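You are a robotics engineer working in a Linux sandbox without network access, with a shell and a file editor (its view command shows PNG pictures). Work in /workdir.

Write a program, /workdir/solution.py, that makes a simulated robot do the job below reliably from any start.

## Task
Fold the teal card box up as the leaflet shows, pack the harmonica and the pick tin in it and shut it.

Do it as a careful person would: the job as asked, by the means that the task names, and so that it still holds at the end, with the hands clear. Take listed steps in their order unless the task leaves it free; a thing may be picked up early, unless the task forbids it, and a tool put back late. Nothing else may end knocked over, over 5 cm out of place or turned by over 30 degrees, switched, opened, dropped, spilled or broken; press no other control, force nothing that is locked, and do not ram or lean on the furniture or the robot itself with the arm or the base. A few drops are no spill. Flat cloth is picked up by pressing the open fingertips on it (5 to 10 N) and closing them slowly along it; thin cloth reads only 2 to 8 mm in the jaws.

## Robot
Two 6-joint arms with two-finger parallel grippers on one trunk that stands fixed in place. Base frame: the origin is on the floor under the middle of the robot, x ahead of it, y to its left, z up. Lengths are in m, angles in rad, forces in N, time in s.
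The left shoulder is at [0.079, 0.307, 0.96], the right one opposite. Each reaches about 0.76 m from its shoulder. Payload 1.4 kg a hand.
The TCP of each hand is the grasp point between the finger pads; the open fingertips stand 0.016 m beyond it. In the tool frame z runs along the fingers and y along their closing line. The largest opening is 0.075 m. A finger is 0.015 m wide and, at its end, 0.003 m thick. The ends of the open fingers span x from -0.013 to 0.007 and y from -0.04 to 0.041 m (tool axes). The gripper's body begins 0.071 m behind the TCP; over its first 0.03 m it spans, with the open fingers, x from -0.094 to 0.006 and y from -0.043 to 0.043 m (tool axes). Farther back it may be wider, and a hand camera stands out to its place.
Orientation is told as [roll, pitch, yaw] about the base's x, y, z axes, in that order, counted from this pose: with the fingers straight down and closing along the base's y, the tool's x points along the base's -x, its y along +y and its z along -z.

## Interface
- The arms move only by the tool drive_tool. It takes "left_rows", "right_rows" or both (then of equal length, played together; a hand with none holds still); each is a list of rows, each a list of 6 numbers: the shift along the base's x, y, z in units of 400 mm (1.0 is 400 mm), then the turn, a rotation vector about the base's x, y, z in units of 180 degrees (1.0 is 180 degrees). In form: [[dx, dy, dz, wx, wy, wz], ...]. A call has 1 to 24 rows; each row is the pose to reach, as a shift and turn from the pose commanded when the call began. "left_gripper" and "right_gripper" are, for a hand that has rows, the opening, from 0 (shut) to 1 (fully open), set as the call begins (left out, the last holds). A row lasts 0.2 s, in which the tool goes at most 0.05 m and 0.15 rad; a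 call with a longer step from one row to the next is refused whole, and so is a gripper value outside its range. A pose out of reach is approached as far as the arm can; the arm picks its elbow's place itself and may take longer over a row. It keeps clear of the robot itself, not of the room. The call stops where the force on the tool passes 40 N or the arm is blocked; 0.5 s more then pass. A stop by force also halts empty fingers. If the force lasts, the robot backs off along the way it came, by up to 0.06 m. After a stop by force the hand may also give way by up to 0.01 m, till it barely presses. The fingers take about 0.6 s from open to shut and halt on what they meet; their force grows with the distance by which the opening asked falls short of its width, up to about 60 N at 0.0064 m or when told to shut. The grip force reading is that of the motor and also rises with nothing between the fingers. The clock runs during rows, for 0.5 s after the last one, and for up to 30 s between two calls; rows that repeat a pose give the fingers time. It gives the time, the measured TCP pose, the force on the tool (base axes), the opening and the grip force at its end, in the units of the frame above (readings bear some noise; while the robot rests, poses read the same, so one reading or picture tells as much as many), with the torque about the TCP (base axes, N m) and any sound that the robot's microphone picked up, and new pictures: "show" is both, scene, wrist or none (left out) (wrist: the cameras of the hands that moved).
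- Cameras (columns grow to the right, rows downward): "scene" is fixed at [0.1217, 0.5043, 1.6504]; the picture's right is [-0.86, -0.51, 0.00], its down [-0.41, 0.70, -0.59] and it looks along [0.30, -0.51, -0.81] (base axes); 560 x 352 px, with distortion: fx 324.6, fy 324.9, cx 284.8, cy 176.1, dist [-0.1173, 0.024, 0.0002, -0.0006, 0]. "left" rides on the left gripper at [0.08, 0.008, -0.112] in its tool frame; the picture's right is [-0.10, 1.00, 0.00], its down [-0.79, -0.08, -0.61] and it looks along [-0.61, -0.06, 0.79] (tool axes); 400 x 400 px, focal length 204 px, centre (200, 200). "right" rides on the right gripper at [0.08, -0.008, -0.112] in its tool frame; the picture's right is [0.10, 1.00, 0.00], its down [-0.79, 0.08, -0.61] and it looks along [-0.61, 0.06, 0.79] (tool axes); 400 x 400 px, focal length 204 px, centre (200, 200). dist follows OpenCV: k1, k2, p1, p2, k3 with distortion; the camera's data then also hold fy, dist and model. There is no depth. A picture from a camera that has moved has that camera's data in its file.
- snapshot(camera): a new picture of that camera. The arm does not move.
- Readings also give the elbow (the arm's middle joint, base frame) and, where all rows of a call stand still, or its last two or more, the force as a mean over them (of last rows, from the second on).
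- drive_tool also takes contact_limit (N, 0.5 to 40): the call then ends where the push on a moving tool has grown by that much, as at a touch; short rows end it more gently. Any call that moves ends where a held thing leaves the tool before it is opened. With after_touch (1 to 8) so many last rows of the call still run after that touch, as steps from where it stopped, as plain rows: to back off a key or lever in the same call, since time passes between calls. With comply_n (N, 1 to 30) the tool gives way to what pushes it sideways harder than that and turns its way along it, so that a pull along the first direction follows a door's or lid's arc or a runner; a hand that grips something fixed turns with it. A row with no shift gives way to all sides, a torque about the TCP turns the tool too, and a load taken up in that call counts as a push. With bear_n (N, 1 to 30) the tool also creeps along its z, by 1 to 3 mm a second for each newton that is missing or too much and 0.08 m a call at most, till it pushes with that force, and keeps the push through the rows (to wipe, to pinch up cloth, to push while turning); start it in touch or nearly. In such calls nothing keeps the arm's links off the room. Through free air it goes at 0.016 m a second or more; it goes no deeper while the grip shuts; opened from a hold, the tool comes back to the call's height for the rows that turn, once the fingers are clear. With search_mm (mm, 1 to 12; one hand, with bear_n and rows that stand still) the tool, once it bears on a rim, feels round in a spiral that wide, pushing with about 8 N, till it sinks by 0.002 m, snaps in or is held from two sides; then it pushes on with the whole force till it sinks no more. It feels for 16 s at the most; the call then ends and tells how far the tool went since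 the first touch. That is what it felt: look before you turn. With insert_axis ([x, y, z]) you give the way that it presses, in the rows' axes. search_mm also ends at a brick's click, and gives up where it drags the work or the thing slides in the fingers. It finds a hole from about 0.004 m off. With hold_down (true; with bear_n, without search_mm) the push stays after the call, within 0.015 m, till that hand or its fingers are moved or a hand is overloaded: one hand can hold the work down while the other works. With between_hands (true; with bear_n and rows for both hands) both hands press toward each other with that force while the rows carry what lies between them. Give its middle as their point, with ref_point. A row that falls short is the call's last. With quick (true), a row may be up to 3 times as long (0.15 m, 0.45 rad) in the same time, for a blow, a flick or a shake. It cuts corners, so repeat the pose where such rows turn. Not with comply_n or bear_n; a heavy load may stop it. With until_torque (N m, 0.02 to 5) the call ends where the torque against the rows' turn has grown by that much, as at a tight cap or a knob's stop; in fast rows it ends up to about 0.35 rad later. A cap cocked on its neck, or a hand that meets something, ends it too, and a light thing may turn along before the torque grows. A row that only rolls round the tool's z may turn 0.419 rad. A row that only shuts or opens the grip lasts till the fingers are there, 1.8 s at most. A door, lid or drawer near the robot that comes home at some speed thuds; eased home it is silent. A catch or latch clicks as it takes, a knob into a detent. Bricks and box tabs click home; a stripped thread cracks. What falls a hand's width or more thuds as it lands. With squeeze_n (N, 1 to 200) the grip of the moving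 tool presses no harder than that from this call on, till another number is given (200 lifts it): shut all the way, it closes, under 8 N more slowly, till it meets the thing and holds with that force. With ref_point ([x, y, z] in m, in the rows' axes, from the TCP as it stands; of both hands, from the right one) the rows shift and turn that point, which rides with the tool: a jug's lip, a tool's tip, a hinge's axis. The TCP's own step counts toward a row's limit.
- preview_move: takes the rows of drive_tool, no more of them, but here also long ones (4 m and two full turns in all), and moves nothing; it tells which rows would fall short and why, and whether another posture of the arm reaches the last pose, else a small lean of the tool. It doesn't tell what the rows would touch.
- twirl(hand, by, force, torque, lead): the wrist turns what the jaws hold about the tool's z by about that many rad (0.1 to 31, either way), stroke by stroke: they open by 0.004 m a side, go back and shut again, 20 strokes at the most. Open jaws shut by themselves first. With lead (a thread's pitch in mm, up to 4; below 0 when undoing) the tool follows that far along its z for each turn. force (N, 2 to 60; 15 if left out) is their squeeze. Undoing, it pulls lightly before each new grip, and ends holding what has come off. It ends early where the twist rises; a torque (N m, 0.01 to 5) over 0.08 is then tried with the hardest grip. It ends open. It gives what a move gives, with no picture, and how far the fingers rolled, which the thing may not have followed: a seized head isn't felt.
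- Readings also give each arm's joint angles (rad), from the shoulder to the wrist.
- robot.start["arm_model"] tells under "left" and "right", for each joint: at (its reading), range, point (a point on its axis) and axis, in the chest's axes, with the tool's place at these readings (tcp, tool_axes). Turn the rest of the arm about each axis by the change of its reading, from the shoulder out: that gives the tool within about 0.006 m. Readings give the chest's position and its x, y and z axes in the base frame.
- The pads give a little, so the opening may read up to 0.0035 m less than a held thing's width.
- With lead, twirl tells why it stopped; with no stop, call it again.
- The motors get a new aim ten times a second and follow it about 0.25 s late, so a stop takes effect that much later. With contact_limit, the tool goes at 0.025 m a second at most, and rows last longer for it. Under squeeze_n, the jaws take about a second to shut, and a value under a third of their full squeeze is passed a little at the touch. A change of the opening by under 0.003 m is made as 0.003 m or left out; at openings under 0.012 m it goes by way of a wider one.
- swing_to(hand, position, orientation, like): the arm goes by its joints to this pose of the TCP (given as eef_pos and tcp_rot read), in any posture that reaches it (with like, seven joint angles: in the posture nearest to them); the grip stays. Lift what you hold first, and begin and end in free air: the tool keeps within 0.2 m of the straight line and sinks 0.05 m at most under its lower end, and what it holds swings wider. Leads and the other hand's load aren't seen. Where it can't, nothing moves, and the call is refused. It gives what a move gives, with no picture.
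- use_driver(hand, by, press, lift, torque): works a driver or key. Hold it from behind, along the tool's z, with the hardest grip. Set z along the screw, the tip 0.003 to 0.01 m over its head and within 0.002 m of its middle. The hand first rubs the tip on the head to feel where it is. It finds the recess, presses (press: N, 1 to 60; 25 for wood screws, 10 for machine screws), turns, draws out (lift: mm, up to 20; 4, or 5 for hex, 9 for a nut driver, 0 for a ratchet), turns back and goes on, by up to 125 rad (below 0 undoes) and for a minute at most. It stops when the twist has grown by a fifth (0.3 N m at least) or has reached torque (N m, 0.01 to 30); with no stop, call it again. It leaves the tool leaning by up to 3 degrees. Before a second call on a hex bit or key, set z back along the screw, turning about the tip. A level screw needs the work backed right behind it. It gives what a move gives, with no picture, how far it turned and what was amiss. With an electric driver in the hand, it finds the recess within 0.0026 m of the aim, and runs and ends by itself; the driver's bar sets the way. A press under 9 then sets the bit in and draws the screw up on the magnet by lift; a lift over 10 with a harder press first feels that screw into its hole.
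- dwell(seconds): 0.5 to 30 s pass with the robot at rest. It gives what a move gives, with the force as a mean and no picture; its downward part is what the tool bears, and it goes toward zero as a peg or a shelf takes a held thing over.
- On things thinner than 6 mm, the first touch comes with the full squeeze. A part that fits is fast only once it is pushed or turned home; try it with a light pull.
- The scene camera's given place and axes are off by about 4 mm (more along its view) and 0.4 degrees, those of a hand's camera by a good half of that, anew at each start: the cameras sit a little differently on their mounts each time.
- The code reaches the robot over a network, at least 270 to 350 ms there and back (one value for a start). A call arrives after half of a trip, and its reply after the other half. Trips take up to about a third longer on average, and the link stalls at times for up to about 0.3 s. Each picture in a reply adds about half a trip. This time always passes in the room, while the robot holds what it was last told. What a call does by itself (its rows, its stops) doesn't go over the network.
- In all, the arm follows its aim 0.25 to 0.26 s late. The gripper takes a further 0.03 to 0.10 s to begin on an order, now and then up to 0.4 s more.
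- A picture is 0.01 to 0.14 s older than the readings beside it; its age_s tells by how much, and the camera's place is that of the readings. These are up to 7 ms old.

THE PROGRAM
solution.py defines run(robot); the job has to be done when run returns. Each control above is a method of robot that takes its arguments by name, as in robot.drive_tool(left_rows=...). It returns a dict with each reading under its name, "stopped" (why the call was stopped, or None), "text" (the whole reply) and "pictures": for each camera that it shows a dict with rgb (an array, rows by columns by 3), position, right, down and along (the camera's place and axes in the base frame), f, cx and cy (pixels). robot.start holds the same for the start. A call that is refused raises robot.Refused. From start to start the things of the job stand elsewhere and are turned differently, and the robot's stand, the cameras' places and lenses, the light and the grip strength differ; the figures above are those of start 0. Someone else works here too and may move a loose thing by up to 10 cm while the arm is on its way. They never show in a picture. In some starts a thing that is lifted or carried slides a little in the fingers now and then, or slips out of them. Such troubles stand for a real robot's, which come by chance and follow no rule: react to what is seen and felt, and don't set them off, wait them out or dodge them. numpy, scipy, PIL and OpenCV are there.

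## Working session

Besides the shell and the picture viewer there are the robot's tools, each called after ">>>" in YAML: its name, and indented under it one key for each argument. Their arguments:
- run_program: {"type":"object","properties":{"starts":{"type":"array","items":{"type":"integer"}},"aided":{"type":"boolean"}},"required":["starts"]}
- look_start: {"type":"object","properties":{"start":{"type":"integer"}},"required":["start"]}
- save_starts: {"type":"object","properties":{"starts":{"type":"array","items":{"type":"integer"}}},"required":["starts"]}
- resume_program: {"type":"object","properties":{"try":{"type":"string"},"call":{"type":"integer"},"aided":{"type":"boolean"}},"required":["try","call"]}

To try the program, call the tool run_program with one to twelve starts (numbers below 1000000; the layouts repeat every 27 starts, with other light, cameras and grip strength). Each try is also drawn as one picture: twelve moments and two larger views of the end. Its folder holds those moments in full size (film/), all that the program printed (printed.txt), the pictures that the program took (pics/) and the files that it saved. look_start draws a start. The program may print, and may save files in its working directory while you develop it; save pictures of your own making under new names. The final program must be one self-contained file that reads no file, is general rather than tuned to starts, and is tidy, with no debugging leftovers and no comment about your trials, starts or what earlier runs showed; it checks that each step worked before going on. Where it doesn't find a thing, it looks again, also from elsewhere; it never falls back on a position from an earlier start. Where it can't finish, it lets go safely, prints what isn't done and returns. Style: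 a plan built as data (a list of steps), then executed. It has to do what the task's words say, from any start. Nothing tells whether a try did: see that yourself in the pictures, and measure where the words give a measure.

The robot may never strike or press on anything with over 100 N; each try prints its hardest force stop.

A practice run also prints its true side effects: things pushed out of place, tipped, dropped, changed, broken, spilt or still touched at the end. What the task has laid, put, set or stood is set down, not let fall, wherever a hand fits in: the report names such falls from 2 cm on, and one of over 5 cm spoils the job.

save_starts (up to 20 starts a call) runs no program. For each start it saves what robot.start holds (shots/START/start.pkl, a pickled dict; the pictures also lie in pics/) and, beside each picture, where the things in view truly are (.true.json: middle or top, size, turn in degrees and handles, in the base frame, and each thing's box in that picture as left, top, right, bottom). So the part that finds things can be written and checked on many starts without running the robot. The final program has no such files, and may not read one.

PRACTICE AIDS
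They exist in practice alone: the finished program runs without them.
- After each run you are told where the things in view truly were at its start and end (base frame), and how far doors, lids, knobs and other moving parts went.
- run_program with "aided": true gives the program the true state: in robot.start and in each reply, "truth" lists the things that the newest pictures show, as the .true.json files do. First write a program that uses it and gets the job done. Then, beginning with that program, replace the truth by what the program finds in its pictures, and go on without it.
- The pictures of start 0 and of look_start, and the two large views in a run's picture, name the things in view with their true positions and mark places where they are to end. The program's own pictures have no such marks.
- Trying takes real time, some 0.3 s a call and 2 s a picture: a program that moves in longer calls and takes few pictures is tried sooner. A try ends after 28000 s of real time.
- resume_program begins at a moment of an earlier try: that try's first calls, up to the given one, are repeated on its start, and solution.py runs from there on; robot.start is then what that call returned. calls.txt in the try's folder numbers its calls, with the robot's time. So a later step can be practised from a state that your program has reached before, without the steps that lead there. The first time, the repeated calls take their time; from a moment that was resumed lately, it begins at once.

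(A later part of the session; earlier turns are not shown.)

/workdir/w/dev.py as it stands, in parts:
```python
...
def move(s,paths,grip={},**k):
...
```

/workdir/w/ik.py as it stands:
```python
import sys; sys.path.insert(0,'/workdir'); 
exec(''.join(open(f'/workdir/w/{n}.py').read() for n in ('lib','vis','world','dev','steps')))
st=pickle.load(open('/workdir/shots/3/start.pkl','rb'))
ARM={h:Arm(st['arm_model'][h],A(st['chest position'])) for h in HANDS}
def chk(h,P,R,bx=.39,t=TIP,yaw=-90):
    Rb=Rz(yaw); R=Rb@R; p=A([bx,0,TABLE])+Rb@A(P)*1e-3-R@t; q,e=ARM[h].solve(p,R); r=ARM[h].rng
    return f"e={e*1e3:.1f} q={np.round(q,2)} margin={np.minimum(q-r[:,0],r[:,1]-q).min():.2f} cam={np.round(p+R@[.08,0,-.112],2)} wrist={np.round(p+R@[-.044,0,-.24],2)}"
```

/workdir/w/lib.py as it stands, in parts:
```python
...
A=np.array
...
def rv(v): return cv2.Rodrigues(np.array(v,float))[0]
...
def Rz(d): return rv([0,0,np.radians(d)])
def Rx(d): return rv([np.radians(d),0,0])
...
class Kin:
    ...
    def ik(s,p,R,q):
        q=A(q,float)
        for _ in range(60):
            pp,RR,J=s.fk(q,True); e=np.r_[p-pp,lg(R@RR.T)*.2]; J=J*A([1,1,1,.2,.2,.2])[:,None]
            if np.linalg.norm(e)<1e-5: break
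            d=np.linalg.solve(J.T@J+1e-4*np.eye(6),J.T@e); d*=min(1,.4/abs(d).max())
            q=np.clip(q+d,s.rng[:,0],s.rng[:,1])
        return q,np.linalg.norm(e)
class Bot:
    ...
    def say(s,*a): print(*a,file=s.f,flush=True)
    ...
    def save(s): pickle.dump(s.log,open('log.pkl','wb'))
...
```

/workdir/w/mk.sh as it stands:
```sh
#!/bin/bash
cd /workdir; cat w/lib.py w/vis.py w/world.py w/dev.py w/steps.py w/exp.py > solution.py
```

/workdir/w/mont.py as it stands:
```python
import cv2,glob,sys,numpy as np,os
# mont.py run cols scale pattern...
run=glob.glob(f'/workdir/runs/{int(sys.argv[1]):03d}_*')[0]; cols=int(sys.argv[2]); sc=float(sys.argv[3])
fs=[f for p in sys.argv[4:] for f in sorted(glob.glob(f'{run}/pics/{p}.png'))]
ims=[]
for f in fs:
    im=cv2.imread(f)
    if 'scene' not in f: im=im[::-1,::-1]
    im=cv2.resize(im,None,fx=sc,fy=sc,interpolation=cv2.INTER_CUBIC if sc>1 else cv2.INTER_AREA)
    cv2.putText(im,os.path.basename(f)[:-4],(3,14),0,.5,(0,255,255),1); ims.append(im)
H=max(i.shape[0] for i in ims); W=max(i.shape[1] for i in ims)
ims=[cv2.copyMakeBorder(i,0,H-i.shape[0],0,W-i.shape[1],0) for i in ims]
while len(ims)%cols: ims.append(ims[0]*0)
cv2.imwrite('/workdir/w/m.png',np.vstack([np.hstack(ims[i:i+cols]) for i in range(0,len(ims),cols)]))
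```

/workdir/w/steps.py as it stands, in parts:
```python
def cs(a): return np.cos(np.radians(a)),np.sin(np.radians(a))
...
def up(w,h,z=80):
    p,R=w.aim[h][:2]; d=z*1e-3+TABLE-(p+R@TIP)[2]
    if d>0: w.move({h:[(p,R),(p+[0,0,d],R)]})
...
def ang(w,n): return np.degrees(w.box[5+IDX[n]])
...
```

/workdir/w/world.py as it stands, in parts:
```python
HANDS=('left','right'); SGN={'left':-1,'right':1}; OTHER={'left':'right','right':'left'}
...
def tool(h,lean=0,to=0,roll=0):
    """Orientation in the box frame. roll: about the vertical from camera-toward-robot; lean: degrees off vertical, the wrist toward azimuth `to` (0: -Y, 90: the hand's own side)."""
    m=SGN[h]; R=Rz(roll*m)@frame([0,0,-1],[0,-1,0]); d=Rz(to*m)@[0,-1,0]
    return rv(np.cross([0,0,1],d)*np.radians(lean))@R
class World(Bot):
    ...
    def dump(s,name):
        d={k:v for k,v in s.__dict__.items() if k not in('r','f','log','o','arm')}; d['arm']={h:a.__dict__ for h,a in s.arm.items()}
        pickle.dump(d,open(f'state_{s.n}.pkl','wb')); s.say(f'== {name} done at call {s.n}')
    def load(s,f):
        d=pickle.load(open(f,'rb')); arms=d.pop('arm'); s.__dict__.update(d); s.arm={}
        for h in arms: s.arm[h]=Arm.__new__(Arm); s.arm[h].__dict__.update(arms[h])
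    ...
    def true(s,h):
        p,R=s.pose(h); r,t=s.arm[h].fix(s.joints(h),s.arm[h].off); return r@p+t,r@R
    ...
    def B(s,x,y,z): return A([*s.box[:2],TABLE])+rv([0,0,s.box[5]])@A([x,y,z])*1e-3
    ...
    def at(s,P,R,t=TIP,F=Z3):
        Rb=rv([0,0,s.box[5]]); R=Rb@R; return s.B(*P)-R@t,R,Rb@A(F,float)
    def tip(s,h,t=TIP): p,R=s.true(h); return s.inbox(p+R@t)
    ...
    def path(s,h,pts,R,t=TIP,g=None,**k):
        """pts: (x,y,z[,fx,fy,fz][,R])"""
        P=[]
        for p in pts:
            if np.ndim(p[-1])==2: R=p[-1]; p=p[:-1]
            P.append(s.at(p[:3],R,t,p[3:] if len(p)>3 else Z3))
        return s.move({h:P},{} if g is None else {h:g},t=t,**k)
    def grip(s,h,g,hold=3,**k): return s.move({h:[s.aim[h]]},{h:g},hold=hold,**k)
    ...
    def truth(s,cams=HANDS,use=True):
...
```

>>> resume_program:
  try: "037_start3"
  call: 194
  aided: true

```text
start 3: the program ran to its end; ended at 357 s after 33 calls; force stops 0; side effects: none; picture: runs/040_start3/film.png
truly, at the start (base frame, m): teal card box middle [0.485, -0.059, 0.751], turned -90.0 degrees; harmonica middle [0.492, 0.273, 0.76], turned 141.0 degrees; teal card box inside top [0.487, -0.059, 0.753], turned -90.0 degrees; pick tin middle [0.522, -0.254, 0.759], turned -83.0 degrees; teal card box right front ear middle [0.402, -0.168, 0.751], turned to -0.0 degrees (shut 90.0, open 0.0); red plug middle [0.612, -0.483, 0.757], turned 90.0 degrees; red plug middle [0.612, -0.441, 0.757], turned 90.0 degrees; green plug middle [0.612, -0.524, 0.757], turned 90.0 degrees; green plug middle [0.612, -0.566, 0.757], turned 90.0 degrees
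truly, at the end (base frame, m): teal card box middle [0.412, -0.04, 0.752], turned -86.0 degrees; harmonica middle [0.492, 0.273, 0.76], turned 141.0 degrees; teal card box inside top [0.414, -0.039, 0.753], turned -86.0 degrees; pick tin middle [0.522, -0.254, 0.759], turned -83.0 degrees; teal card box wall top middle [0.359, -0.043, 0.798], turned to 91.0 degrees (shut 90.0, open 0.0); teal card box front wall middle [0.356, -0.043, 0.775], turned to 89.4 degrees (shut 90.0, open 0.0); teal card box inner wall middle [0.363, -0.043, 0.775], turned to 88.2 degrees (shut 90.0, open 0.0); teal card box right front ear middle [0.363, -0.1, 0.775], turned to 89.6 degrees (shut 90.0, open 0.0); teal card box left side middle [0.407, 0.047, 0.775], turned to 89.3 degrees (shut 90.0, open 0.0); teal card box right side middle [0.418, -0.126, 0.775], turned to 90.5 degrees (shut 90.0, open 0.0); teal card box left back ear middle [0.464, 0.024, 0.775], turned to 84.7 degrees (shut 90.0, open 0.0); teal card box right back ear middle [0.473, -0.096, 0.775], turned to 83.2 degrees (shut 90.0, open 0.0); teal card box back wall middle [0.493, -0.034, 0.752], turned to -0.1 degrees (shut 90.0, open 0.0); teal card box left lid wing middle [0.563, 0.07, 0.752], turned to 0.3 degrees (shut 90.0, open 0.0); teal card box lid middle [0.567, -0.029, 0.752], turned to 0.1 degrees (shut 90.0, open 0.0); teal card box right lid wing middle [0.577, -0.128, 0.752], turned to 0.1 degrees (shut 90.0, open 0.0)
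truly, parts that move: teal card box right front ear turns from 90 (shut) to 0 (open) degrees: -0 at the start, -0 to 95.4 on the way, 89.6 at the end; teal card box wall top turns from 90 (shut) to 0 (open) degrees: 60.1 at the start, 60.1 to 98.5 on the way, 91 at the end; teal card box inner wall turns from 90 (shut) to 0 (open) degrees: 13.7 at the start, 13.7 to 100.8 on the way, 88.2 at the end; teal card box front wall turns from 90 (shut) to 0 (open) degrees: 90.1 at the start, 88.2 to 90.6 on the way, 89.4 at the end; teal card box left front ear turns from 90 (shut) to 0 (open) degrees: 97 at the start, 89.5 to 97 on the way, 89.6 at the end; teal card box right side turns from 90 (shut) to 0 (open) degrees: 84.7 at the start, 84.7 to 90.6 on the way, 90.5 at the end; teal card box left side turns from 90 (shut) to 0 (open) degrees: 83.5 at the start, 83.5 to 90.5 on the way, 89.3 at the end; teal card box left back ear turns from 90 (shut) to 0 (open) degrees: 85.3 at the start, 84.7 to 85.3 on the way, 84.7 at the end
```

```bash
cd /workdir; w/L
```

```text
/workdir/runs/040_start3
  !! hands 18 0 [-148.  -59.  -87.]
#195 l -132,-31,108 e -2,-1,-2 F 1,-0,2 w0.0 
#196 r 12,-44,36 e -13,12,12 F -2,0,3 w49.7 
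   T wt=97 iw=17 fw=91 rfe=92 lfe=93 rs=90 ls=90 rbe=84 lbe=85 ([0.431, -0.019, 0.751], -85.0, 0)
     tip [  8. -19.  36.]
#198 r 12,-40,27 e -14,19,21 F -1,1,5 w44.8 
   T wt=98 iw=24 fw=91 lfe=91 rs=90 rbe=84 ls=90 lbe=85 ([0.429, -0.02, 0.751], -85.0, 0)
     tip [ 11. -16.  27.]
#200 r 19,-49,7 e -8,11,8 F -1,2,1 w37.7 
   T iw=45 fw=88 wt=97 rs=91 lfe=90 rbe=84 ls=90 lbe=85 ([0.42, -0.027, 0.751], -86.0, 0)
     tip [ 13. -20.   6.]
#202 r 19,-48,4 e -6,11,6 F -1,2,0 w30.1 
   T iw=56 fw=88 wt=97 rs=91 lfe=90 rbe=84 ls=90 lbe=85 ([0.415, -0.033, 0.752], -86.0, 0)
     tip [ 14. -28.   4.]
#204 r 15,-47,4 e -6,12,5 F -2,1,0 w22.2 
   T iw=76 fw=89 wt=88 lfe=90 rs=91 rbe=83 ls=89 lbe=85 ([0.415, -0.035, 0.752], -86.0, 0)
     tip [ 13. -36.   4.]
#206 r 17,-55,5 e -0,1,1 F -0,1,-1 w13.7  stopped in row 4 (right hand): the held thing left the tool; the commanded pose is now the measured one
   T fw=90 iw=100 rfe=90 wt=78 lfe=90 rs=90 rbe=83 ls=89 lbe=85 ([0.413, -0.039, 0.752], -86.0, 0)
     tip [ 14. -46.   5.]
== pinch done at call 207
  !! hands 13 1 [-134.   -7.  -84.]
#208 l -63,-53,50 e -1,-0,0 F -2,-5,1 w0.0 
   T fw=90 iw=100 rfe=90 wt=79 lfe=90 ls=89 rs=90 lbe=85 rbe=83 ([0.413, -0.039, 0.752], -86.0, 0)
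     tip [ 14. -46.   5.]
#210 l -66,-53,46 e 23,15,34 F -1,-1,10 w0.0  heard: click, click
   T fw=90 iw=98 rfe=90 wt=81 lfe=90 ls=89 rs=90 lbe=85 rbe=83 ([0.413, -0.039, 0.752], -86.0, 0)
     tip [ 14. -46.   5.]
#212 l -67,-54,44 e 51,32,62 F -0,-1,20 w0.0 
   T fw=90 iw=90 rfe=90 wt=89 lfe=90 ls=89 rs=90 lbe=85 rbe=83 ([0.413, -0.039, 0.752], -86.0, 0)
     tip [ 14. -46.   5.]
#214 r 14,-53,6 e 1,0,-6 F -1,2,-2 w9.6 
   T fw=90 iw=90 rfe=90 wt=90 lfe=90 ls=89 rs=90 lbe=85 rbe=83 ([0.413, -0.039, 0.752], -86.0, 0)
     tip [ 14. -48.   6.]
#216 r 13,-53,6 e 1,-0,-6 F -1,2,-0 w8.5 
   T fw=90 iw=90 rfe=90 wt=90 lfe=90 ls=89 rs=90 lbe=85 rbe=83 ([0.413, -0.039, 0.752], -86.0, 0)
     tip [ 13. -49.   6.]
== pinch done at call 217
#218 l -70,-58,40 e 75,44,78 F 2,1,26 w0.0 
   T fw=90 iw=90 rfe=90 wt=91 lfe=90 ls=89 rs=90 lbe=85 rbe=83 ([0.413, -0.039, 0.752], -86.0, 0)
     tip [ 13. -49.   6.]
#220 r 13,-53,6 e 1,-0,-6 F -0,1,-1 w22.5 
   T fw=90 iw=88 rfe=90 wt=91 lfe=90 ls=89 rs=90 lbe=85 rbe=83 ([0.413, -0.039, 0.752], -86.0, 0)
     tip [ 13. -42.   6.]
#222 r 13,-53,6 e 1,0,-6 F -0,0,-2 w59.5 
#223 r 14,-55,86 e 2,-2,-4 F 1,0,-1 w59.5 
   T lfe=90 wt=91 ls=89 fw=90 iw=88 rs=90 lbe=85 rbe=83 ([0.412, -0.039, 0.752], -86.0, 0)
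     tip [ 14. -24.  86.]
#225 l -64,-54,78 e -2,-2,-2 F -1,-3,-1 w0.0 
   T wt=91 fw=89 iw=88 ls=89 rs=90 lbe=85 rbe=83 rfe=90 ([0.412, -0.04, 0.752], -86.0, 0)
== front done at call 227
```

```bash
cd /workdir; cat > /tmp/a.py <<'E'
exec(open('/workdir/w/ik.py').read())
print(ARM['right'].rng)
def pit(P,R,a):
    c=A([0,56.7,0]); r=Rx(-a); return r@(A(P)-c)+c,r@R
for L,Y in((55,10),(55,25)):
  for a,bx in((0,.41),(0,.38),(30,.37),(60,.36),(70,.35),(80,.34),(90,.33)):
    P,R=pit((86.5,Y,22),Rx(L)@tool('right'),a); print(L,Y,a,bx,np.round(P),chk('right',P,R,bx))
E
python3 /tmp/a.py; python3 - <<'E'
import json,glob
import numpy as np
for s in range(27):
    T={}
    for f in glob.glob(f'/workdir/shots/{s}/pics/*.true.json'):
        for t in json.load(open(f))['things']: T[t['name']]=t
    print(s,*[(n[:4],T[n]['centre'][:2],T[n]['yaw']) for n in('teal card box','harmonica','pick tin') if n in T],[n for n in T if 'teal' not in n and 'plug' not in n and n not in('harmonica','pick tin')])
E
```

```text
[[-2.5831  3.0194]
 [-1.5359  2.0595]
 [ 0.0349  3.0543]
 [-1.5359  1.5359]
 [ 0.0349  3.1067]
 [-2.0595  2.0595]]
55 10 0 0.41 [86. 10. 22.] e=0.0 q=[ 0.74  0.53  2.4  -0.6   2.15  0.48] margin=0.65 cam=[ 0.27 -0.09  0.78] wrist=[ 0.23 -0.09  0.95]
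55 10 0 0.38 [86. 10. 22.] e=0.0 q=[ 0.81  0.48  2.49 -0.6   2.2   0.54] margin=0.57 cam=[ 0.24 -0.09  0.78] wrist=[ 0.2  -0.09  0.95]
55 10 30 0.37 [86. 27. 42.] e=0.0 q=[0.62 0.47 1.99 0.32 1.82 0.58] margin=1.07 cam=[ 0.27 -0.09  0.87] wrist=[ 0.33 -0.09  1.04]
55 10 60 0.36 [86. 52. 51.] e=0.0 q=[0.48 0.9  1.2  1.12 1.53 0.48] margin=0.42 cam=[ 0.34 -0.09  0.94] wrist=[ 0.48 -0.09  1.05]
55 10 70 0.35 [86. 61. 51.] e=0.0 q=[0.45 1.11 0.86 1.41 1.46 0.44] margin=0.12 cam=[ 0.37 -0.09  0.95] wrist=[ 0.52 -0.09  1.04]
55 10 80 0.34 [86. 70. 50.] e=102.4 q=[0.43 1.28 0.56 1.54 1.39 0.4 ] margin=0.00 cam=[ 0.39 -0.09  0.95] wrist=[ 0.56 -0.09  1.01]
55 10 90 0.33 [86. 79. 47.] e=68.5 q=[0.41 1.52 0.19 1.54 1.33 0.36] margin=0.00 cam=[ 0.41 -0.09  0.95] wrist=[ 0.59 -0.09  0.98]
55 25 0 0.41 [86. 25. 22.] e=0.0 q=[ 0.71  0.55  2.35 -0.59  2.13  0.46] margin=0.70 cam=[ 0.28 -0.09  0.78] wrist=[ 0.25 -0.09  0.95]
55 25 0 0.38 [86. 25. 22.] e=0.0 q=[ 0.77  0.5   2.44 -0.6   2.18  0.51] margin=0.61 cam=[ 0.25 -0.09  0.78] wrist=[ 0.22 -0.09  0.95]
55 25 30 0.37 [86. 40. 35.] e=0.0 q=[0.6  0.52 1.95 0.31 1.81 0.56] margin=1.11 cam=[ 0.28 -0.09  0.87] wrist=[ 0.34 -0.09  1.03]
55 25 60 0.36 [86. 60. 38.] e=0.0 q=[0.47 0.94 1.17 1.11 1.53 0.47] margin=0.43 cam=[ 0.35 -0.09  0.92] wrist=[ 0.48 -0.09  1.04]
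55 25 70 0.35 [86. 67. 37.] e=0.0 q=[0.45 1.16 0.82 1.4  1.46 0.43] margin=0.14 cam=[ 0.37 -0.09  0.93] wrist=[ 0.52 -0.09  1.02]
55 25 80 0.34 [86. 73. 35.] e=106.6 q=[0.43 1.35 0.47 1.54 1.39 0.4 ] margin=0.00 cam=[ 0.39 -0.09  0.94] wrist=[ 0.56 -0.09  1.  ]
55 25 90 0.33 [86. 79. 32.] e=47.5 q=[0.41 1.54 0.21 1.54 1.33 0.36] margin=0.00 cam=[ 0.41 -0.09  0.93] wrist=[ 0.59 -0.09  0.97]
0 ('teal', [0.449, -0.129], -131.0) ('harm', [0.522, 0.126], -89.0) ('pick', [0.477, -0.379], -96.0) []
1 ('teal', [0.473, 0.001], -74.0) ('pick', [0.535, -0.256], -69.0) []
2 ('teal', [0.443, -0.044], -142.0) ('harm', [0.459, 0.218], 85.0) ('pick', [0.456, -0.331], -96.0) []
3 ('teal', [0.485, -0.059], -90.0) ('harm', [0.492, 0.273], 141.0) ('pick', [0.522, -0.254], -83.0) []
4 ('teal', [0.408, -0.1], -115.0) ('harm', [0.434, 0.149], -122.0) ('pick', [0.441, -0.326], -82.0) []
5 ('teal', [0.468, 0.054], -102.0) ('harm', [0.468, 0.341], 11.0) ('pick', [0.517, -0.163], -116.0) []
6 ('teal', [0.507, -0.113], -114.0) ('harm', [0.522, 0.142], -154.0) ('pick', [0.544, -0.314], -92.0) []
7 ('teal', [0.435, -0.025], -65.0) ('harm', [0.367, 0.22], 78.0) ('pick', [0.408, -0.298], -80.0) []
8 ('teal', [0.469, 0.039], -118.0) ('harm', [0.46, 0.296], 103.0) ('pick', [0.468, -0.205], -104.0) []
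9 ('teal', [0.485, -0.03], -108.0) ('harm', [0.451, 0.216], -29.0) ('pick', [0.405, -0.237], -103.0) []
10 ('teal', [0.359, 0.052], -68.0) ('harm', [0.432, 0.291], -129.0) ('pick', [0.408, -0.26], -81.0) []
11 ('teal', [0.505, 0.017], -152.0) ('harm', [0.491, 0.293], -26.0) ('pick', [0.475, -0.259], -88.0) []
12 ('teal', [0.479, 0.043], -84.0) ('harm', [0.532, 0.288], 143.0) ('pick', [0.534, -0.269], -92.0) []
13 ('teal', [0.462, 0.068], 92.0) ('harm', [0.412, 0.285], -137.0) ('pick', [0.436, -0.198], -93.0) []
14 ('teal', [0.443, -0.025], -62.0) ('harm', [0.379, 0.299], 38.0) ('pick', [0.388, -0.229], -90.0) []
15 ('teal', [0.483, -0.065], -66.0) ('harm', [0.505, 0.283], 7.0) ('pick', [0.502, -0.263], -94.0) []
16 ('teal', [0.442, -0.026], -10.0) ('harm', [0.465, 0.302], 9.0) ('pick', [0.485, -0.234], -88.0) []
17 ('teal', [0.425, 0.057], -95.0) ('harm', [0.44, 0.288], 178.0) ('pick', [0.453, -0.138], -65.0) []
18 ('teal', [0.478, -0.102], -17.0) ('harm', [0.423, 0.246], 31.0) ('pick', [0.425, -0.299], -106.0) []
19 ('teal', [0.467, -0.079], -60.0) ('harm', [0.425, 0.218], 114.0) ('pick', [0.457, -0.28], -85.0) []
20 ('teal', [0.441, 0.037], 76.0) ('harm', [0.457, 0.349], -30.0) ('pick', [0.433, -0.193], -54.0) []
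21 ('teal', [0.447, 0.012], 129.0) ('harm', [0.423, 0.273], 93.0) ('pick', [0.436, -0.249], -126.0) []
22 ('teal', [0.404, -0.121], -29.0) ('harm', [0.455, 0.21], 77.0) ('pick', [0.474, -0.316], -78.0) []
23 ('teal', [0.456, -0.101], -128.0) ('harm', [0.431, 0.197], 81.0) ('pick', [0.431, -0.306], -97.0) []
24 ('teal', [0.477, -0.08], -2.0) ('harm', [0.427, 0.28], -36.0) ('pick', [0.435, -0.279], -88.0) []
25 ('teal', [0.503, 0.124], -54.0) ('harm', [0.54, 0.378], -34.0) ('pick', [0.543, -0.181], -54.0) []
26 ('teal', [0.406, -0.078], -110.0) ('harm', [0.462, 0.17], 80.0) ('pick', [0.482, -0.313], -58.0) []
```

```bash
cd /workdir; cat >> w/steps.py <<'E'
def pitch_back(w,lean=53,end=66,slide=45):
    def on(h,z): return w.at((SGN[h]*86.5,25,z),Rx(lean)@tool(h))
    for h in HANDS: up(w,h,90)
    w.move({h:[on(h,90),on(h,20)] for h in HANDS},{h:.4 for h in HANDS})
    w.move({h:[w.aim[h]] for h in HANDS},{h:0 for h in HANDS},hold=4)
    G=dict(w.aim); Rb=rv([0,0,w.box[5]])
    def pitched(h,a,dz,dy):
        c=w.B(0,56.7,0); r=rv(-Rb[:,0]*np.radians(a)); return r@(G[h][0]-c)+c+Rb@A([0,dy,dz])*1e-3,r@G[h][1]
    w.move({h:[pitched(h,end*f,5,-slide*min(1,f*1.5)) for f in (.1,.25,.4,.55,.7,.85,1)] for h in HANDS},hold=10); w.truth(HANDS+('scene',),use=False)
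    w.move({h:[pitched(h,a,dz,dy) for a,dz,dy in ((50,5,-slide),(30,5,-slide),(15,5,-slide*.8),(0,4,-slide*.5),(0,0,-slide*.5))] for h in HANDS})
    w.box[:2]+=Rb[:2,1]*-slide*.5e-3
    w.move({h:[w.aim[h]] for h in HANDS},{h:.4 for h in HANDS},hold=3); w.move({h:[on(h,90)] for h in HANDS}); w.truth(HANDS+('scene',))
E
cat > w/exp.py <<'E'
def run(robot):
    w=World(robot); w.load('/workdir/runs/040_start3/state_227.pkl')
    w.path('right',[(130,-20,110)],tool('right',20,60,0),g=.4); w.path('left',[(-130,-20,110)],tool('left',20,60,0),g=.4)
    pitch_back(w)
    w.dump('back')
    w.save()
E
w/mk.sh
```

```text
(no output)
```

>>> resume_program:
  try: "040_start3"
  call: 227
  aided: true

```text
start 3: the program ran to its end; ended at 383 s after 14 calls; force stops 0; side effects: none; picture: runs/041_start3/film.png
truly, at the start (base frame, m): teal card box middle [0.485, -0.059, 0.751], turned -90.0 degrees; harmonica middle [0.492, 0.273, 0.76], turned 141.0 degrees; teal card box inside top [0.487, -0.059, 0.753], turned -90.0 degrees; pick tin middle [0.522, -0.254, 0.759], turned -83.0 degrees; teal card box right front ear middle [0.402, -0.168, 0.751], turned to -0.0 degrees (shut 90.0, open 0.0); red plug middle [0.612, -0.483, 0.757], turned 90.0 degrees; red plug middle [0.612, -0.441, 0.757], turned 90.0 degrees; green plug middle [0.612, -0.524, 0.757], turned 90.0 degrees; green plug middle [0.612, -0.566, 0.757], turned 90.0 degrees
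truly, at the end (base frame, m): teal card box middle [0.393, -0.042, 0.751], turned -86.0 degrees; harmonica middle [0.492, 0.273, 0.76], turned 141.0 degrees; teal card box inside top [0.395, -0.042, 0.753], turned -86.0 degrees; pick tin middle [0.522, -0.254, 0.759], turned -83.0 degrees; teal card box left side middle [0.388, 0.045, 0.775], turned to 89.3 degrees (shut 90.0, open 0.0); teal card box right side middle [0.399, -0.128, 0.775], turned to 90.0 degrees (shut 90.0, open 0.0); teal card box left back ear middle [0.445, 0.022, 0.775], turned to 85.4 degrees (shut 90.0, open 0.0); teal card box right back ear middle [0.453, -0.099, 0.775], turned to 84.1 degrees (shut 90.0, open 0.0); teal card box wall top middle [0.34, -0.045, 0.798], turned to 91.0 degrees (shut 90.0, open 0.0); teal card box inner wall middle [0.344, -0.045, 0.775], turned to 88.2 degrees (shut 90.0, open 0.0); teal card box front wall middle [0.337, -0.046, 0.775], turned to 89.4 degrees (shut 90.0, open 0.0); teal card box back wall middle [0.471, -0.037, 0.762], turned to 25.9 degrees (shut 90.0, open 0.0); teal card box left lid wing middle [0.535, 0.066, 0.796], turned to 0.3 degrees (shut 90.0, open 0.0); teal card box right lid wing middle [0.547, -0.132, 0.796], turned to 0.2 degrees (shut 90.0, open 0.0); teal card box lid middle [0.538, -0.033, 0.795], turned to 0.3 degrees (shut 90.0, open 0.0); teal card box lid flap middle [0.601, -0.029, 0.826], turned to 0.2 degrees (shut 90.0, open 0.0)
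truly, parts that move: teal card box right front ear turns from 90 (shut) to 0 (open) degrees: -0 at the start, -0 to 95.4 on the way, 89.6 at the end; teal card box wall top turns from 90 (shut) to 0 (open) degrees: 60.1 at the start, 60.1 to 98.5 on the way, 91 at the end; teal card box inner wall turns from 90 (shut) to 0 (open) degrees: 13.7 at the start, 13.7 to 100.8 on the way, 88.2 at the end; teal card box front wall turns from 90 (shut) to 0 (open) degrees: 90.1 at the start, 88.2 to 90.6 on the way, 89.4 at the end; teal card box left front ear turns from 90 (shut) to 0 (open) degrees: 97 at the start, 89.5 to 97 on the way, 89.6 at the end; teal card box right side turns from 90 (shut) to 0 (open) degrees: 84.7 at the start, 84.7 to 90.6 on the way, 90 at the end; teal card box left side turns from 90 (shut) to 0 (open) degrees: 83.5 at the start, 83.5 to 90.5 on the way, 89.3 at the end; teal card box left back ear turns from 90 (shut) to 0 (open) degrees: 85.3 at the start, 84.7 to 87.5 on the way, 85.4 at the end
```

```bash
cd /workdir; w/L; python3 w/mont.py 41 3 1 '*'
```

```text
/workdir/runs/041_start3
#228 r 129,-21,109 e -1,-1,-1 F -0,4,-0 w29.5 
#229 l -130,-24,109 e 0,-4,-1 F 2,8,-0 w30.0 
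#230 l -86,24,22 e 0,-1,2 F -0,-0,2 w30.0 r 86,25,23 e -0,0,3 F 0,0,3 w29.5 
#231 l -87,23,23 e -1,-2,2 F -1,0,1 w2.1 r 87,25,23 e 1,0,3 F -0,0,2 w2.1 
#232 l -87,19,44 e -1,2,2 F 0,1,2 w2.1 r 88,21,46 e 2,4,4 F 0,-3,1 w2.1 
   T ls=90 rs=91 lbe=88 rbe=88 rfe=90 bw=57 iw=88 wt=91 fw=89 l=7 ([0.402, -0.041, 0.809], -86.0, 65)
#236 l -87,4,23 e -1,1,3 F 3,1,1 w2.1 r 86,5,23 e -0,3,3 F -0,0,4 w2.0 
#237 l -87,26,22 e -1,1,2 F 0,0,-0 w30.1 r 86,27,23 e -1,2,3 F 0,0,2 w30.0 
#238 l -89,22,84 e -3,-3,-6 F -1,0,-2 w30.1 r 87,25,87 e 1,0,-3 F 1,0,-1 w30.0 
   T ls=89 rs=90 lbe=85 rbe=84 wt=91 fw=89 bw=26 iw=88 ([0.393, -0.042, 0.751], -86.0, 0)
== back done at call 241
```

View /workdir/w/m.png

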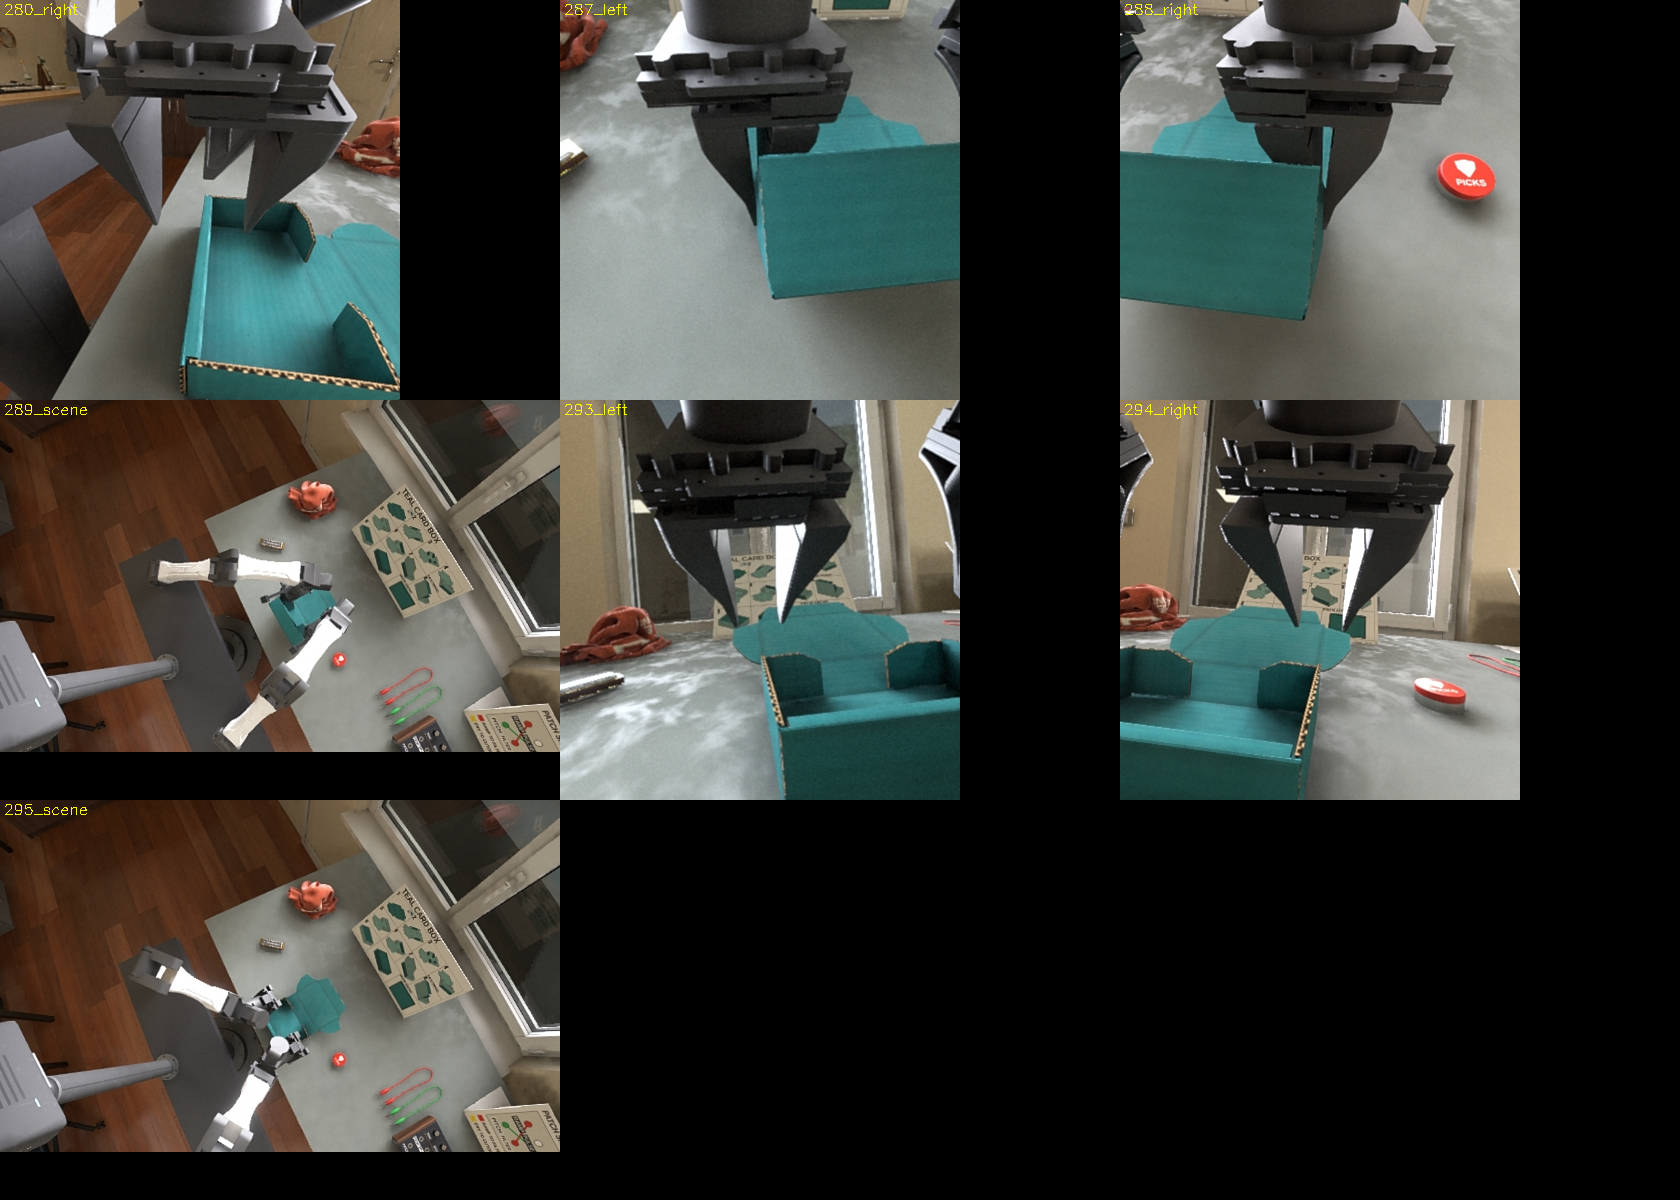

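```bash
cd /workdir; cat >> w/steps.py <<'E'
def anchor(w,o,X=50,F=8,lean=30):
    m=SGN[o]; R=tool(o,lean,90,90); up(w,o,90)
    w.path(o,[(m*X,-53.2,90),(m*X,-53.2,20)],R,g=.45); w.grip(o,0,4); w.path(o,[(m*X,-53.2,20,0,0,-F)],R)
def unanchor(w,o):
    p,R=w.aim[o][:2]; w.move({o:[(p,R)]}); w.grip(o,.45,3); up(w,o,90)
def lidpt(m,a,r,v=0,psi=0,n=0):
    c,s=cs(a); cw,sw=cs(psi); n=n+v*sw; return A([m*(82+v*cw),56.7+r*c-n*s,r*s+n*c])
def raise_lid(w,h):
    m=SGN[h]; a0=ang(w,'bw'); g=.8; T=lambda g:A([-.002,-m*g*.0375,.016]); t=T(g); up(w,h,110)
    def hook(a,F,d=18,dy=0):
        P=lidpt(m,a,132,27); c,s=cs(a); return (P[0],P[1]+dy,P[2]-d,0,-F*s,F*c,tool(h,np.interp(a,(30,80),(38,25)),90,90))
    w.path(h,[hook(a0,0,-45,14),hook(a0,0,18,14)],None,t,g=g); w.truth([h])
    for seq in (((a0+5,3),(45,3)),((60,2.5),(75,2)),((90,2),)):
        w.path(h,[hook(a,F) for a,F in seq],None,t,step=.02); w.truth([h]); w.say('    tip',np.round(w.tip(h,t)))
    for g in (.55,.3,.1): w.path(h,[hook(90,1.5)],None,T(g),g=g)
    w.truth([h])
def wingpose(h,psi,a=89,dz=0,lean=25):
    m=SGN[h]; P=lidpt(m,a,114+dz,27,psi); return (*P,0,-1,0,Rz(-m*psi)@tool(h,lean,90,90))
def wing(w,h,end=148):
    w.path(h,[wingpose(h,0)],None,g=.07); 
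    for seq in ((25,50),(70,90),(110,130),(end,)):
        w.path(h,[wingpose(h,v) for v in seq],None); w.truth([h])
    w.grip(h,0,12); w.truth([h])
    w.path(h,[wingpose(h,v) for v in np.linspace(end,88,4)[1:]],None,g=.12); w.truth([h])
    w.path(h,[wingpose(h,88,80)],None,g=.3); w.path(h,[wingpose(h,88,65,10),wingpose(h,88,65,60)],None,g=.5); w.truth([h])
E
cat > w/exp.py <<'E'
def run(robot):
    w=World(robot); w.load('/workdir/runs/041_start3/state_241.pkl')
    w.path('right',[(130,0,120)],tool('right',35,80,45)); w.path('left',[(-90,-30,110)],tool('left',30,80,45))
    anchor(w,'left'); w.truth(); w.dump('anchored')
    raise_lid(w,'right'); w.dump('raised')
    wing(w,'right'); w.dump('wing')
    w.save()
E
w/mk.sh
```

```text
(no output)
```

>>> resume_program:
  try: "041_start3"
  call: 241
  aided: true

```text
start 3: the program crashed; ended at 420 s after 27 calls; force stops 0; side effects: gift box front is still touched; gift box inner is still touched; gift box right dust is still touched; gift box flap is still touched; picture: runs/042_start3/film.png
truly, at the start (base frame, m): teal card box middle [0.485, -0.059, 0.751], turned -90.0 degrees; harmonica middle [0.492, 0.273, 0.76], turned 141.0 degrees; teal card box inside top [0.487, -0.059, 0.753], turned -90.0 degrees; pick tin middle [0.522, -0.254, 0.759], turned -83.0 degrees; teal card box right front ear middle [0.402, -0.168, 0.751], turned to -0.0 degrees (shut 90.0, open 0.0); red plug middle [0.612, -0.483, 0.757], turned 90.0 degrees; red plug middle [0.612, -0.441, 0.757], turned 90.0 degrees; green plug middle [0.612, -0.524, 0.757], turned 90.0 degrees; green plug middle [0.612, -0.566, 0.757], turned 90.0 degrees
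truly, at the end (base frame, m): teal card box middle [0.396, -0.042, 0.752], turned -86.0 degrees; harmonica middle [0.492, 0.273, 0.76], turned 141.0 degrees; pick tin middle [0.522, -0.254, 0.759], turned -83.0 degrees; teal card box right lid wing middle [0.45, -0.11, 0.855], turned to 128.0 degrees (shut 90.0, open 0.0); teal card box wall top middle [0.343, -0.046, 0.798], turned to 91.2 degrees (shut 90.0, open 0.0); teal card box front wall middle [0.339, -0.046, 0.775], turned to 90.3 degrees (shut 90.0, open 0.0); teal card box inner wall middle [0.346, -0.045, 0.775], turned to 89.4 degrees (shut 90.0, open 0.0); teal card box left side middle [0.39, 0.045, 0.776], turned to 89.4 degrees (shut 90.0, open 0.0); teal card box lid middle [0.459, -0.038, 0.851], turned to 2.2 degrees (shut 90.0, open 0.0); teal card box lid flap middle [0.465, -0.037, 0.921], turned to -10.2 degrees (shut 90.0, open 0.0); teal card box right back ear middle [0.453, -0.098, 0.777], turned to 89.2 degrees (shut 90.0, open 0.0); teal card box left back ear middle [0.445, 0.022, 0.777], turned to 89.2 degrees (shut 90.0, open 0.0); teal card box right side middle [0.402, -0.128, 0.776], turned to 89.8 degrees (shut 90.0, open 0.0); teal card box back wall middle [0.455, -0.038, 0.777], turned to 84.6 degrees (shut 90.0, open 0.0); teal card box left lid wing middle [0.452, 0.061, 0.854], turned to 0.2 degrees (shut 90.0, open 0.0); red plug middle [0.612, -0.441, 0.757], turned 90.0 degrees
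truly, parts that move: teal card box right front ear turns from 90 (shut) to 0 (open) degrees: -0 at the start, -0 to 89.6 on the way, 89.6 at the end; teal card box wall top turns from 90 (shut) to 0 (open) degrees: 91 at the start, 91 to 91.2 on the way, 91.2 at the end; teal card box front wall turns from 90 (shut) to 0 (open) degrees: 89.4 at the start, 89.4 to 90.5 on the way, 90.3 at the end; teal card box inner wall turns from 90 (shut) to 0 (open) degrees: 88.2 at the start, 88.2 to 89.4 on the way, 89.4 at the end; teal card box left side turns from 90 (shut) to 0 (open) degrees: 89.3 at the start, 89.2 to 90 on the way, 89.4 at the end; teal card box right side turns from 90 (shut) to 0 (open) degrees: 90.5 at the start, 89.8 to 90.6 on the way, 89.8 at the end; teal card box left back ear turns from 90 (shut) to 0 (open) degrees: 84.7 at the start, 84.7 to 89.5 on the way, 89.2 at the end; teal card box right back ear turns from 90 (shut) to 0 (open) degrees: 83.2 at the start, 83.2 to 89.5 on the way, 89.2 at the end
Traceback (most recent call last):
  File "solution.py", line 587, in run
    wing(w,'right'); w.dump('wing')
    ~~~~^^^^^^^^^^^
  File "solution.py", line 578, in wing
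    w.path(h,[wingpose(h,v) for v in seq],None); w.truth([h])
    ~~~~~~^^^^^^^^^^^^^^^^^^^^^^^^^^^^^^^^^^^^^
  File "solution.py", line 360, in path
    return s.move({h:P},{} if g is None else {h:g},t=t,**k)
           ~~~~~~^^^^^^^^^^^^^^^^^^^^^^^^^^^^^^^^^^^^^^^^^^
  File "solution.py", line 448, in move
    return _move(s,paths,grip,**k)
  File "solution.py", line 353, in move
    return s.rows({h:s.toread(h,v+[v[-1]]*hold) for h,v in out.items()},grip,**k)
           ~~~~~~^^^^^^^^^^^^^^^^^^^^^^^^^^^^^^^^^^^^^^^^^^^^^^^^^^^^^^^^^^^^^^^^
  File "solution.py", line 82, in rows
    if 'out of reach' in o['text']: s.save(); raise RuntimeError('stopped')
                                              ^^^^^^^^^^^^^^^^^^^^^^^^^^^^^
RuntimeError: stopped
```

```bash
cd /workdir; w/L; python3 w/mont.py 42 4 .9 '*right'
```

```text
/workdir/runs/042_start3
#242 r 130,-1,121 e -0,-1,1 F -1,-6,-1 w30.0 
#243 l -89,-31,110 e 1,-1,-0 F 2,2,-1 w30.1 
#244 l -49,-52,24 e 0,1,4 F -3,-4,3 w34.1 
#245 l -50,-52,24 e 0,1,4 F 0,-1,2 w8.8 
#246 l -50,-53,23 e 25,18,27 F -2,-2,11 w8.8 
   T wt=91 fw=90 iw=89 ls=89 lbe=85 rfe=90 rs=90 bw=26 rbe=84 ([0.397, -0.041, 0.751], -86.0, 0)
== anchored done at call 248
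#249 r 110,161,43 e 1,2,3 F -0,9,0 w60.0 
   T wt=91 fw=90 iw=89 ls=89 lbe=85 rbe=84 bw=26 rs=90 ([0.397, -0.041, 0.751], -86.0, 0)
#251 r 110,117,80 e 4,8,-0 F 1,-6,-0 w60.2 
   T wt=91 fw=90 iw=89 ls=89 lbe=86 rbe=86 l=4 rs=90 bw=45 ([0.397, -0.041, 0.752], -86.0, 0)
    tip [110. 147.  80.]
#253 r 110,59,110 e 2,12,2 F -0,9,0 w60.2 
   T rlw=3 wt=91 fw=90 iw=89 ls=89 lbe=88 rbe=88 rs=90 l=8 bw=71 ([0.397, -0.041, 0.752], -86.0, 0)
    tip [110.  89. 109.]
#255 r 110,19,112 e 0,8,1 F 1,5,1 w60.1 
   T rlw=4 wt=91 fw=90 iw=89 ls=89 lbe=90 rs=90 rbe=90 bw=89 l=8 ([0.397, -0.041, 0.752], -86.0, 0)
    tip [110.  49. 112.]
#257 r 111,29,114 e 1,5,3 F -1,0,-0 w41.2 
#258 r 110,39,114 e 1,5,3 F 1,-3,0 w22.3 
#259 r 109,47,114 e -0,5,2 F 0,-1,0 w6.6 
   T rlw=4 wt=91 fw=90 iw=89 ls=89 lbe=90 rs=90 rbe=90 l=6 bw=89 ([0.397, -0.042, 0.752], -86.0, 1)
== raised done at call 260
#261 r 108,56,114 e -1,5,2 F 1,-3,-1 w6.6 
#262 r 101,41,112 e 1,11,0 F 0,4,0 w5.9 
   T rlw=41 wt=91 fw=90 iw=89 ls=89 lbe=89 rs=90 l=3 rbe=89 bw=87 ([0.396, -0.042, 0.752], -86.0, 1)
#264 r 86,33,113 e 3,8,1 F 3,0,-1 w5.7 
   T rlw=81 wt=91 fw=90 ls=89 l=2 lf=-4 rs=90 lbe=89 rbe=89 bw=87 ([0.396, -0.042, 0.752], -86.0, 1)
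#266 r 69,37,114 e 3,6,2 F 4,-5,-2 w6.5 
   T rlw=117 wt=91 fw=90 ls=89 l=2 lf=-7 rbe=89 lbe=89 rs=90 bw=85 ([0.396, -0.042, 0.752], -86.0, 1)
  !! hands 12 0 [ -87.   43. -166.]
#268 r 63,41,115 e 4,2,2 F 1,-1,1 w6.6  right hand out of reach, approached as far as the arm can: row 3 (row 3: the arm would meet the other arm; short by 0.004 m and 0.105 rad)
           ~~~~~~^^^^^^^^^^^^^^^^^^^^^^^^^^^^^^^^^^^^^^^^^^
  File "solution.py", line 448, in move
    return _move(s,paths,grip,**k)
  File "solution.py", line 353, in move
    return s.rows({h:s.toread(h,v+[v[-1]]*hold) for h,v in out.items()},grip,**k)
           ~~~~~~^^^^^^^^^^^^^^^^^^^^^^^^^^^^^^^^^^^^^^^^^^^^^^^^^^^^^^^^^^^^^^^^
  File "solution.py", line 82, in rows
    if 'out of reach' in o['text']: s.save(); raise RuntimeError('stopped')
```

View /workdir/w/m.png

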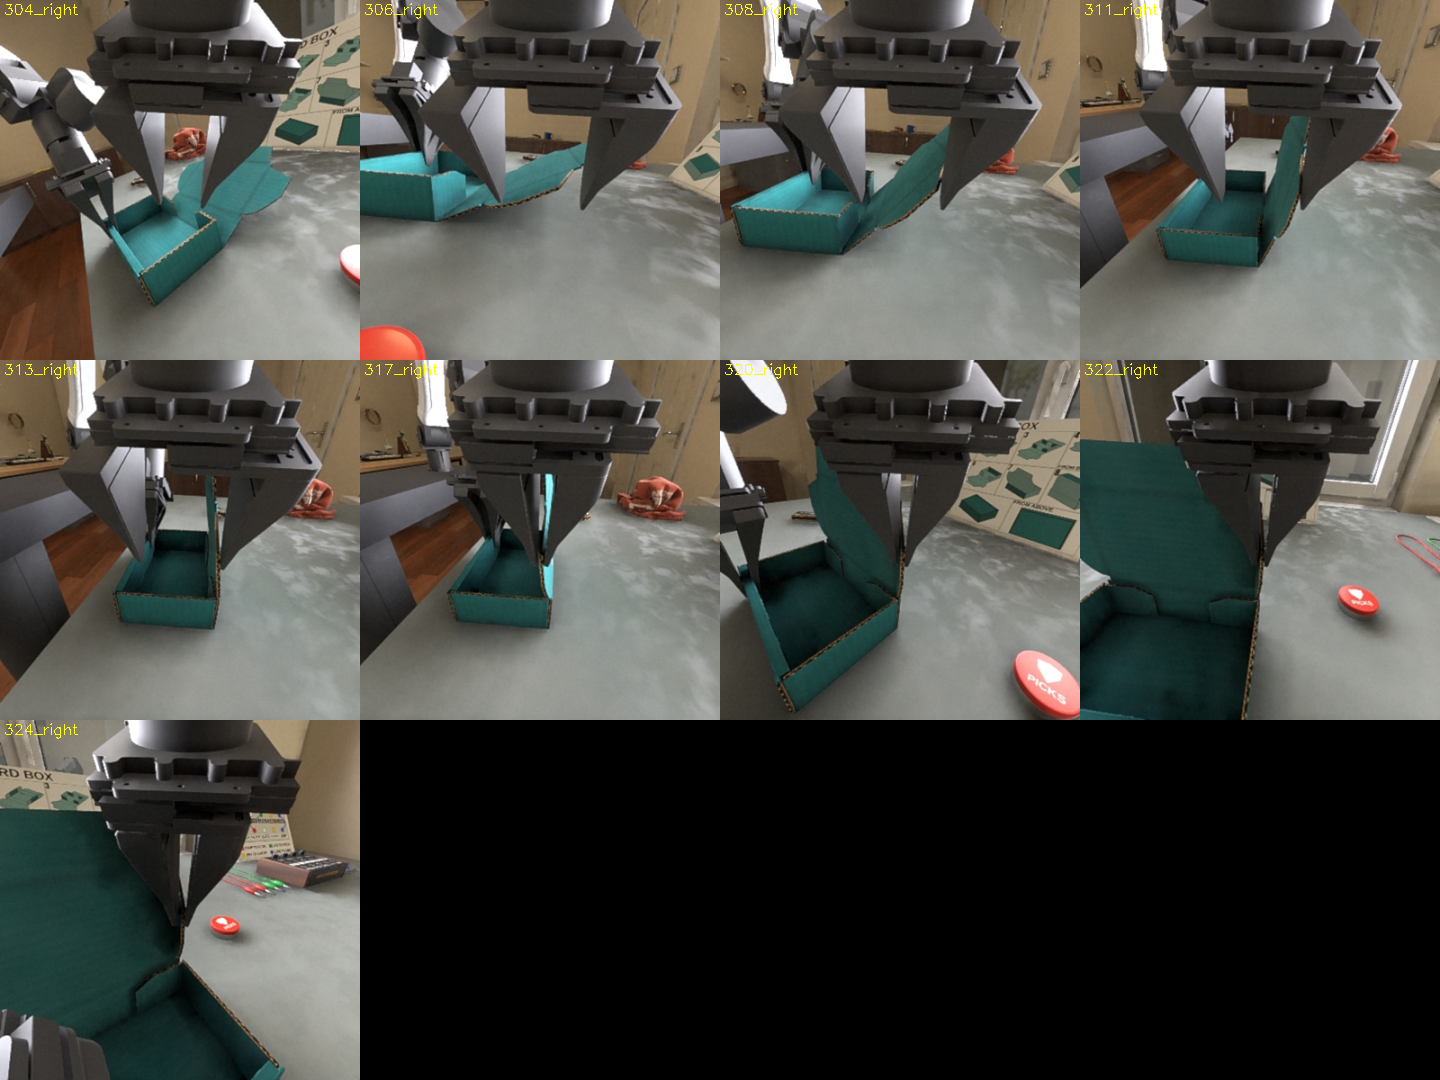

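```bash
cd /workdir; python3 - <<'E'
s=open('w/steps.py').read()
s=s.replace("def anchor(w,o,X=50,F=8,lean=30):","def anchor(w,o,X=54,F=6,lean=44):").replace("[(m*X,-53.2,90),(m*X,-53.2,20)],R,g=.45); w.grip(o,0,4); w.path(o,[(m*X,-53.2,20,0,0,-F)],R)","[(m*X,-53.2,90),(m*X,-53.2,26)],R,g=.45); w.grip(o,0,4); w.path(o,[(m*X,-53.2,26,0,0,-F)],R)")
s=s.replace("for seq in (((a0+5,3),(45,3)),((60,2.5),(75,2)),((90,2),)):\n        w.path(h,[hook(a,F) for a,F in seq],None,t,step=.02); w.truth([h]); w.say('    tip',np.round(w.tip(h,t)))",
"w.path(h,[hook(a,np.interp(a,(45,75),(3,2))) for a in np.linspace(a0+5,90,5)],None,t,step=.02); w.truth([h])")
s=s.replace("def wing(w,h,end=148):","def wing(w,h,end=154):").replace("for seq in ((25,50),(70,90),(110,130),(end,)):","for seq in ((25,50,70,90,110,130),(end,)):")
s=s.replace("P=lidpt(m,a,114+dz,27,psi)","P=lidpt(m,a,114+dz,29,psi)")
open('w/steps.py','w').write(s)
E
cat > w/exp.py <<'E'
def run(robot):
    w=World(robot); w.load('/workdir/runs/041_start3/state_241.pkl')
    w.path('right',[(130,0,120)],tool('right',35,80,45)); w.path('left',[(-90,-30,110)],tool('left',30,80,45))
    anchor(w,'left'); w.truth(); w.dump('anchored')
    raise_lid(w,'right'); w.dump('raised')
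    wing(w,'right'); w.dump('wing')
    unanchor(w,'left'); w.path('left',[(-130,20,150)],tool('left',35,90,90)); w.path('right',[(120,-30,150)],tool('right',35,90,70)); w.truth()
    anchor(w,'right'); w.truth(); raise_lid(w,'left'); wing(w,'left'); w.dump('wing2')
    w.save()
E
w/mk.sh
```

```text
(no output)
```

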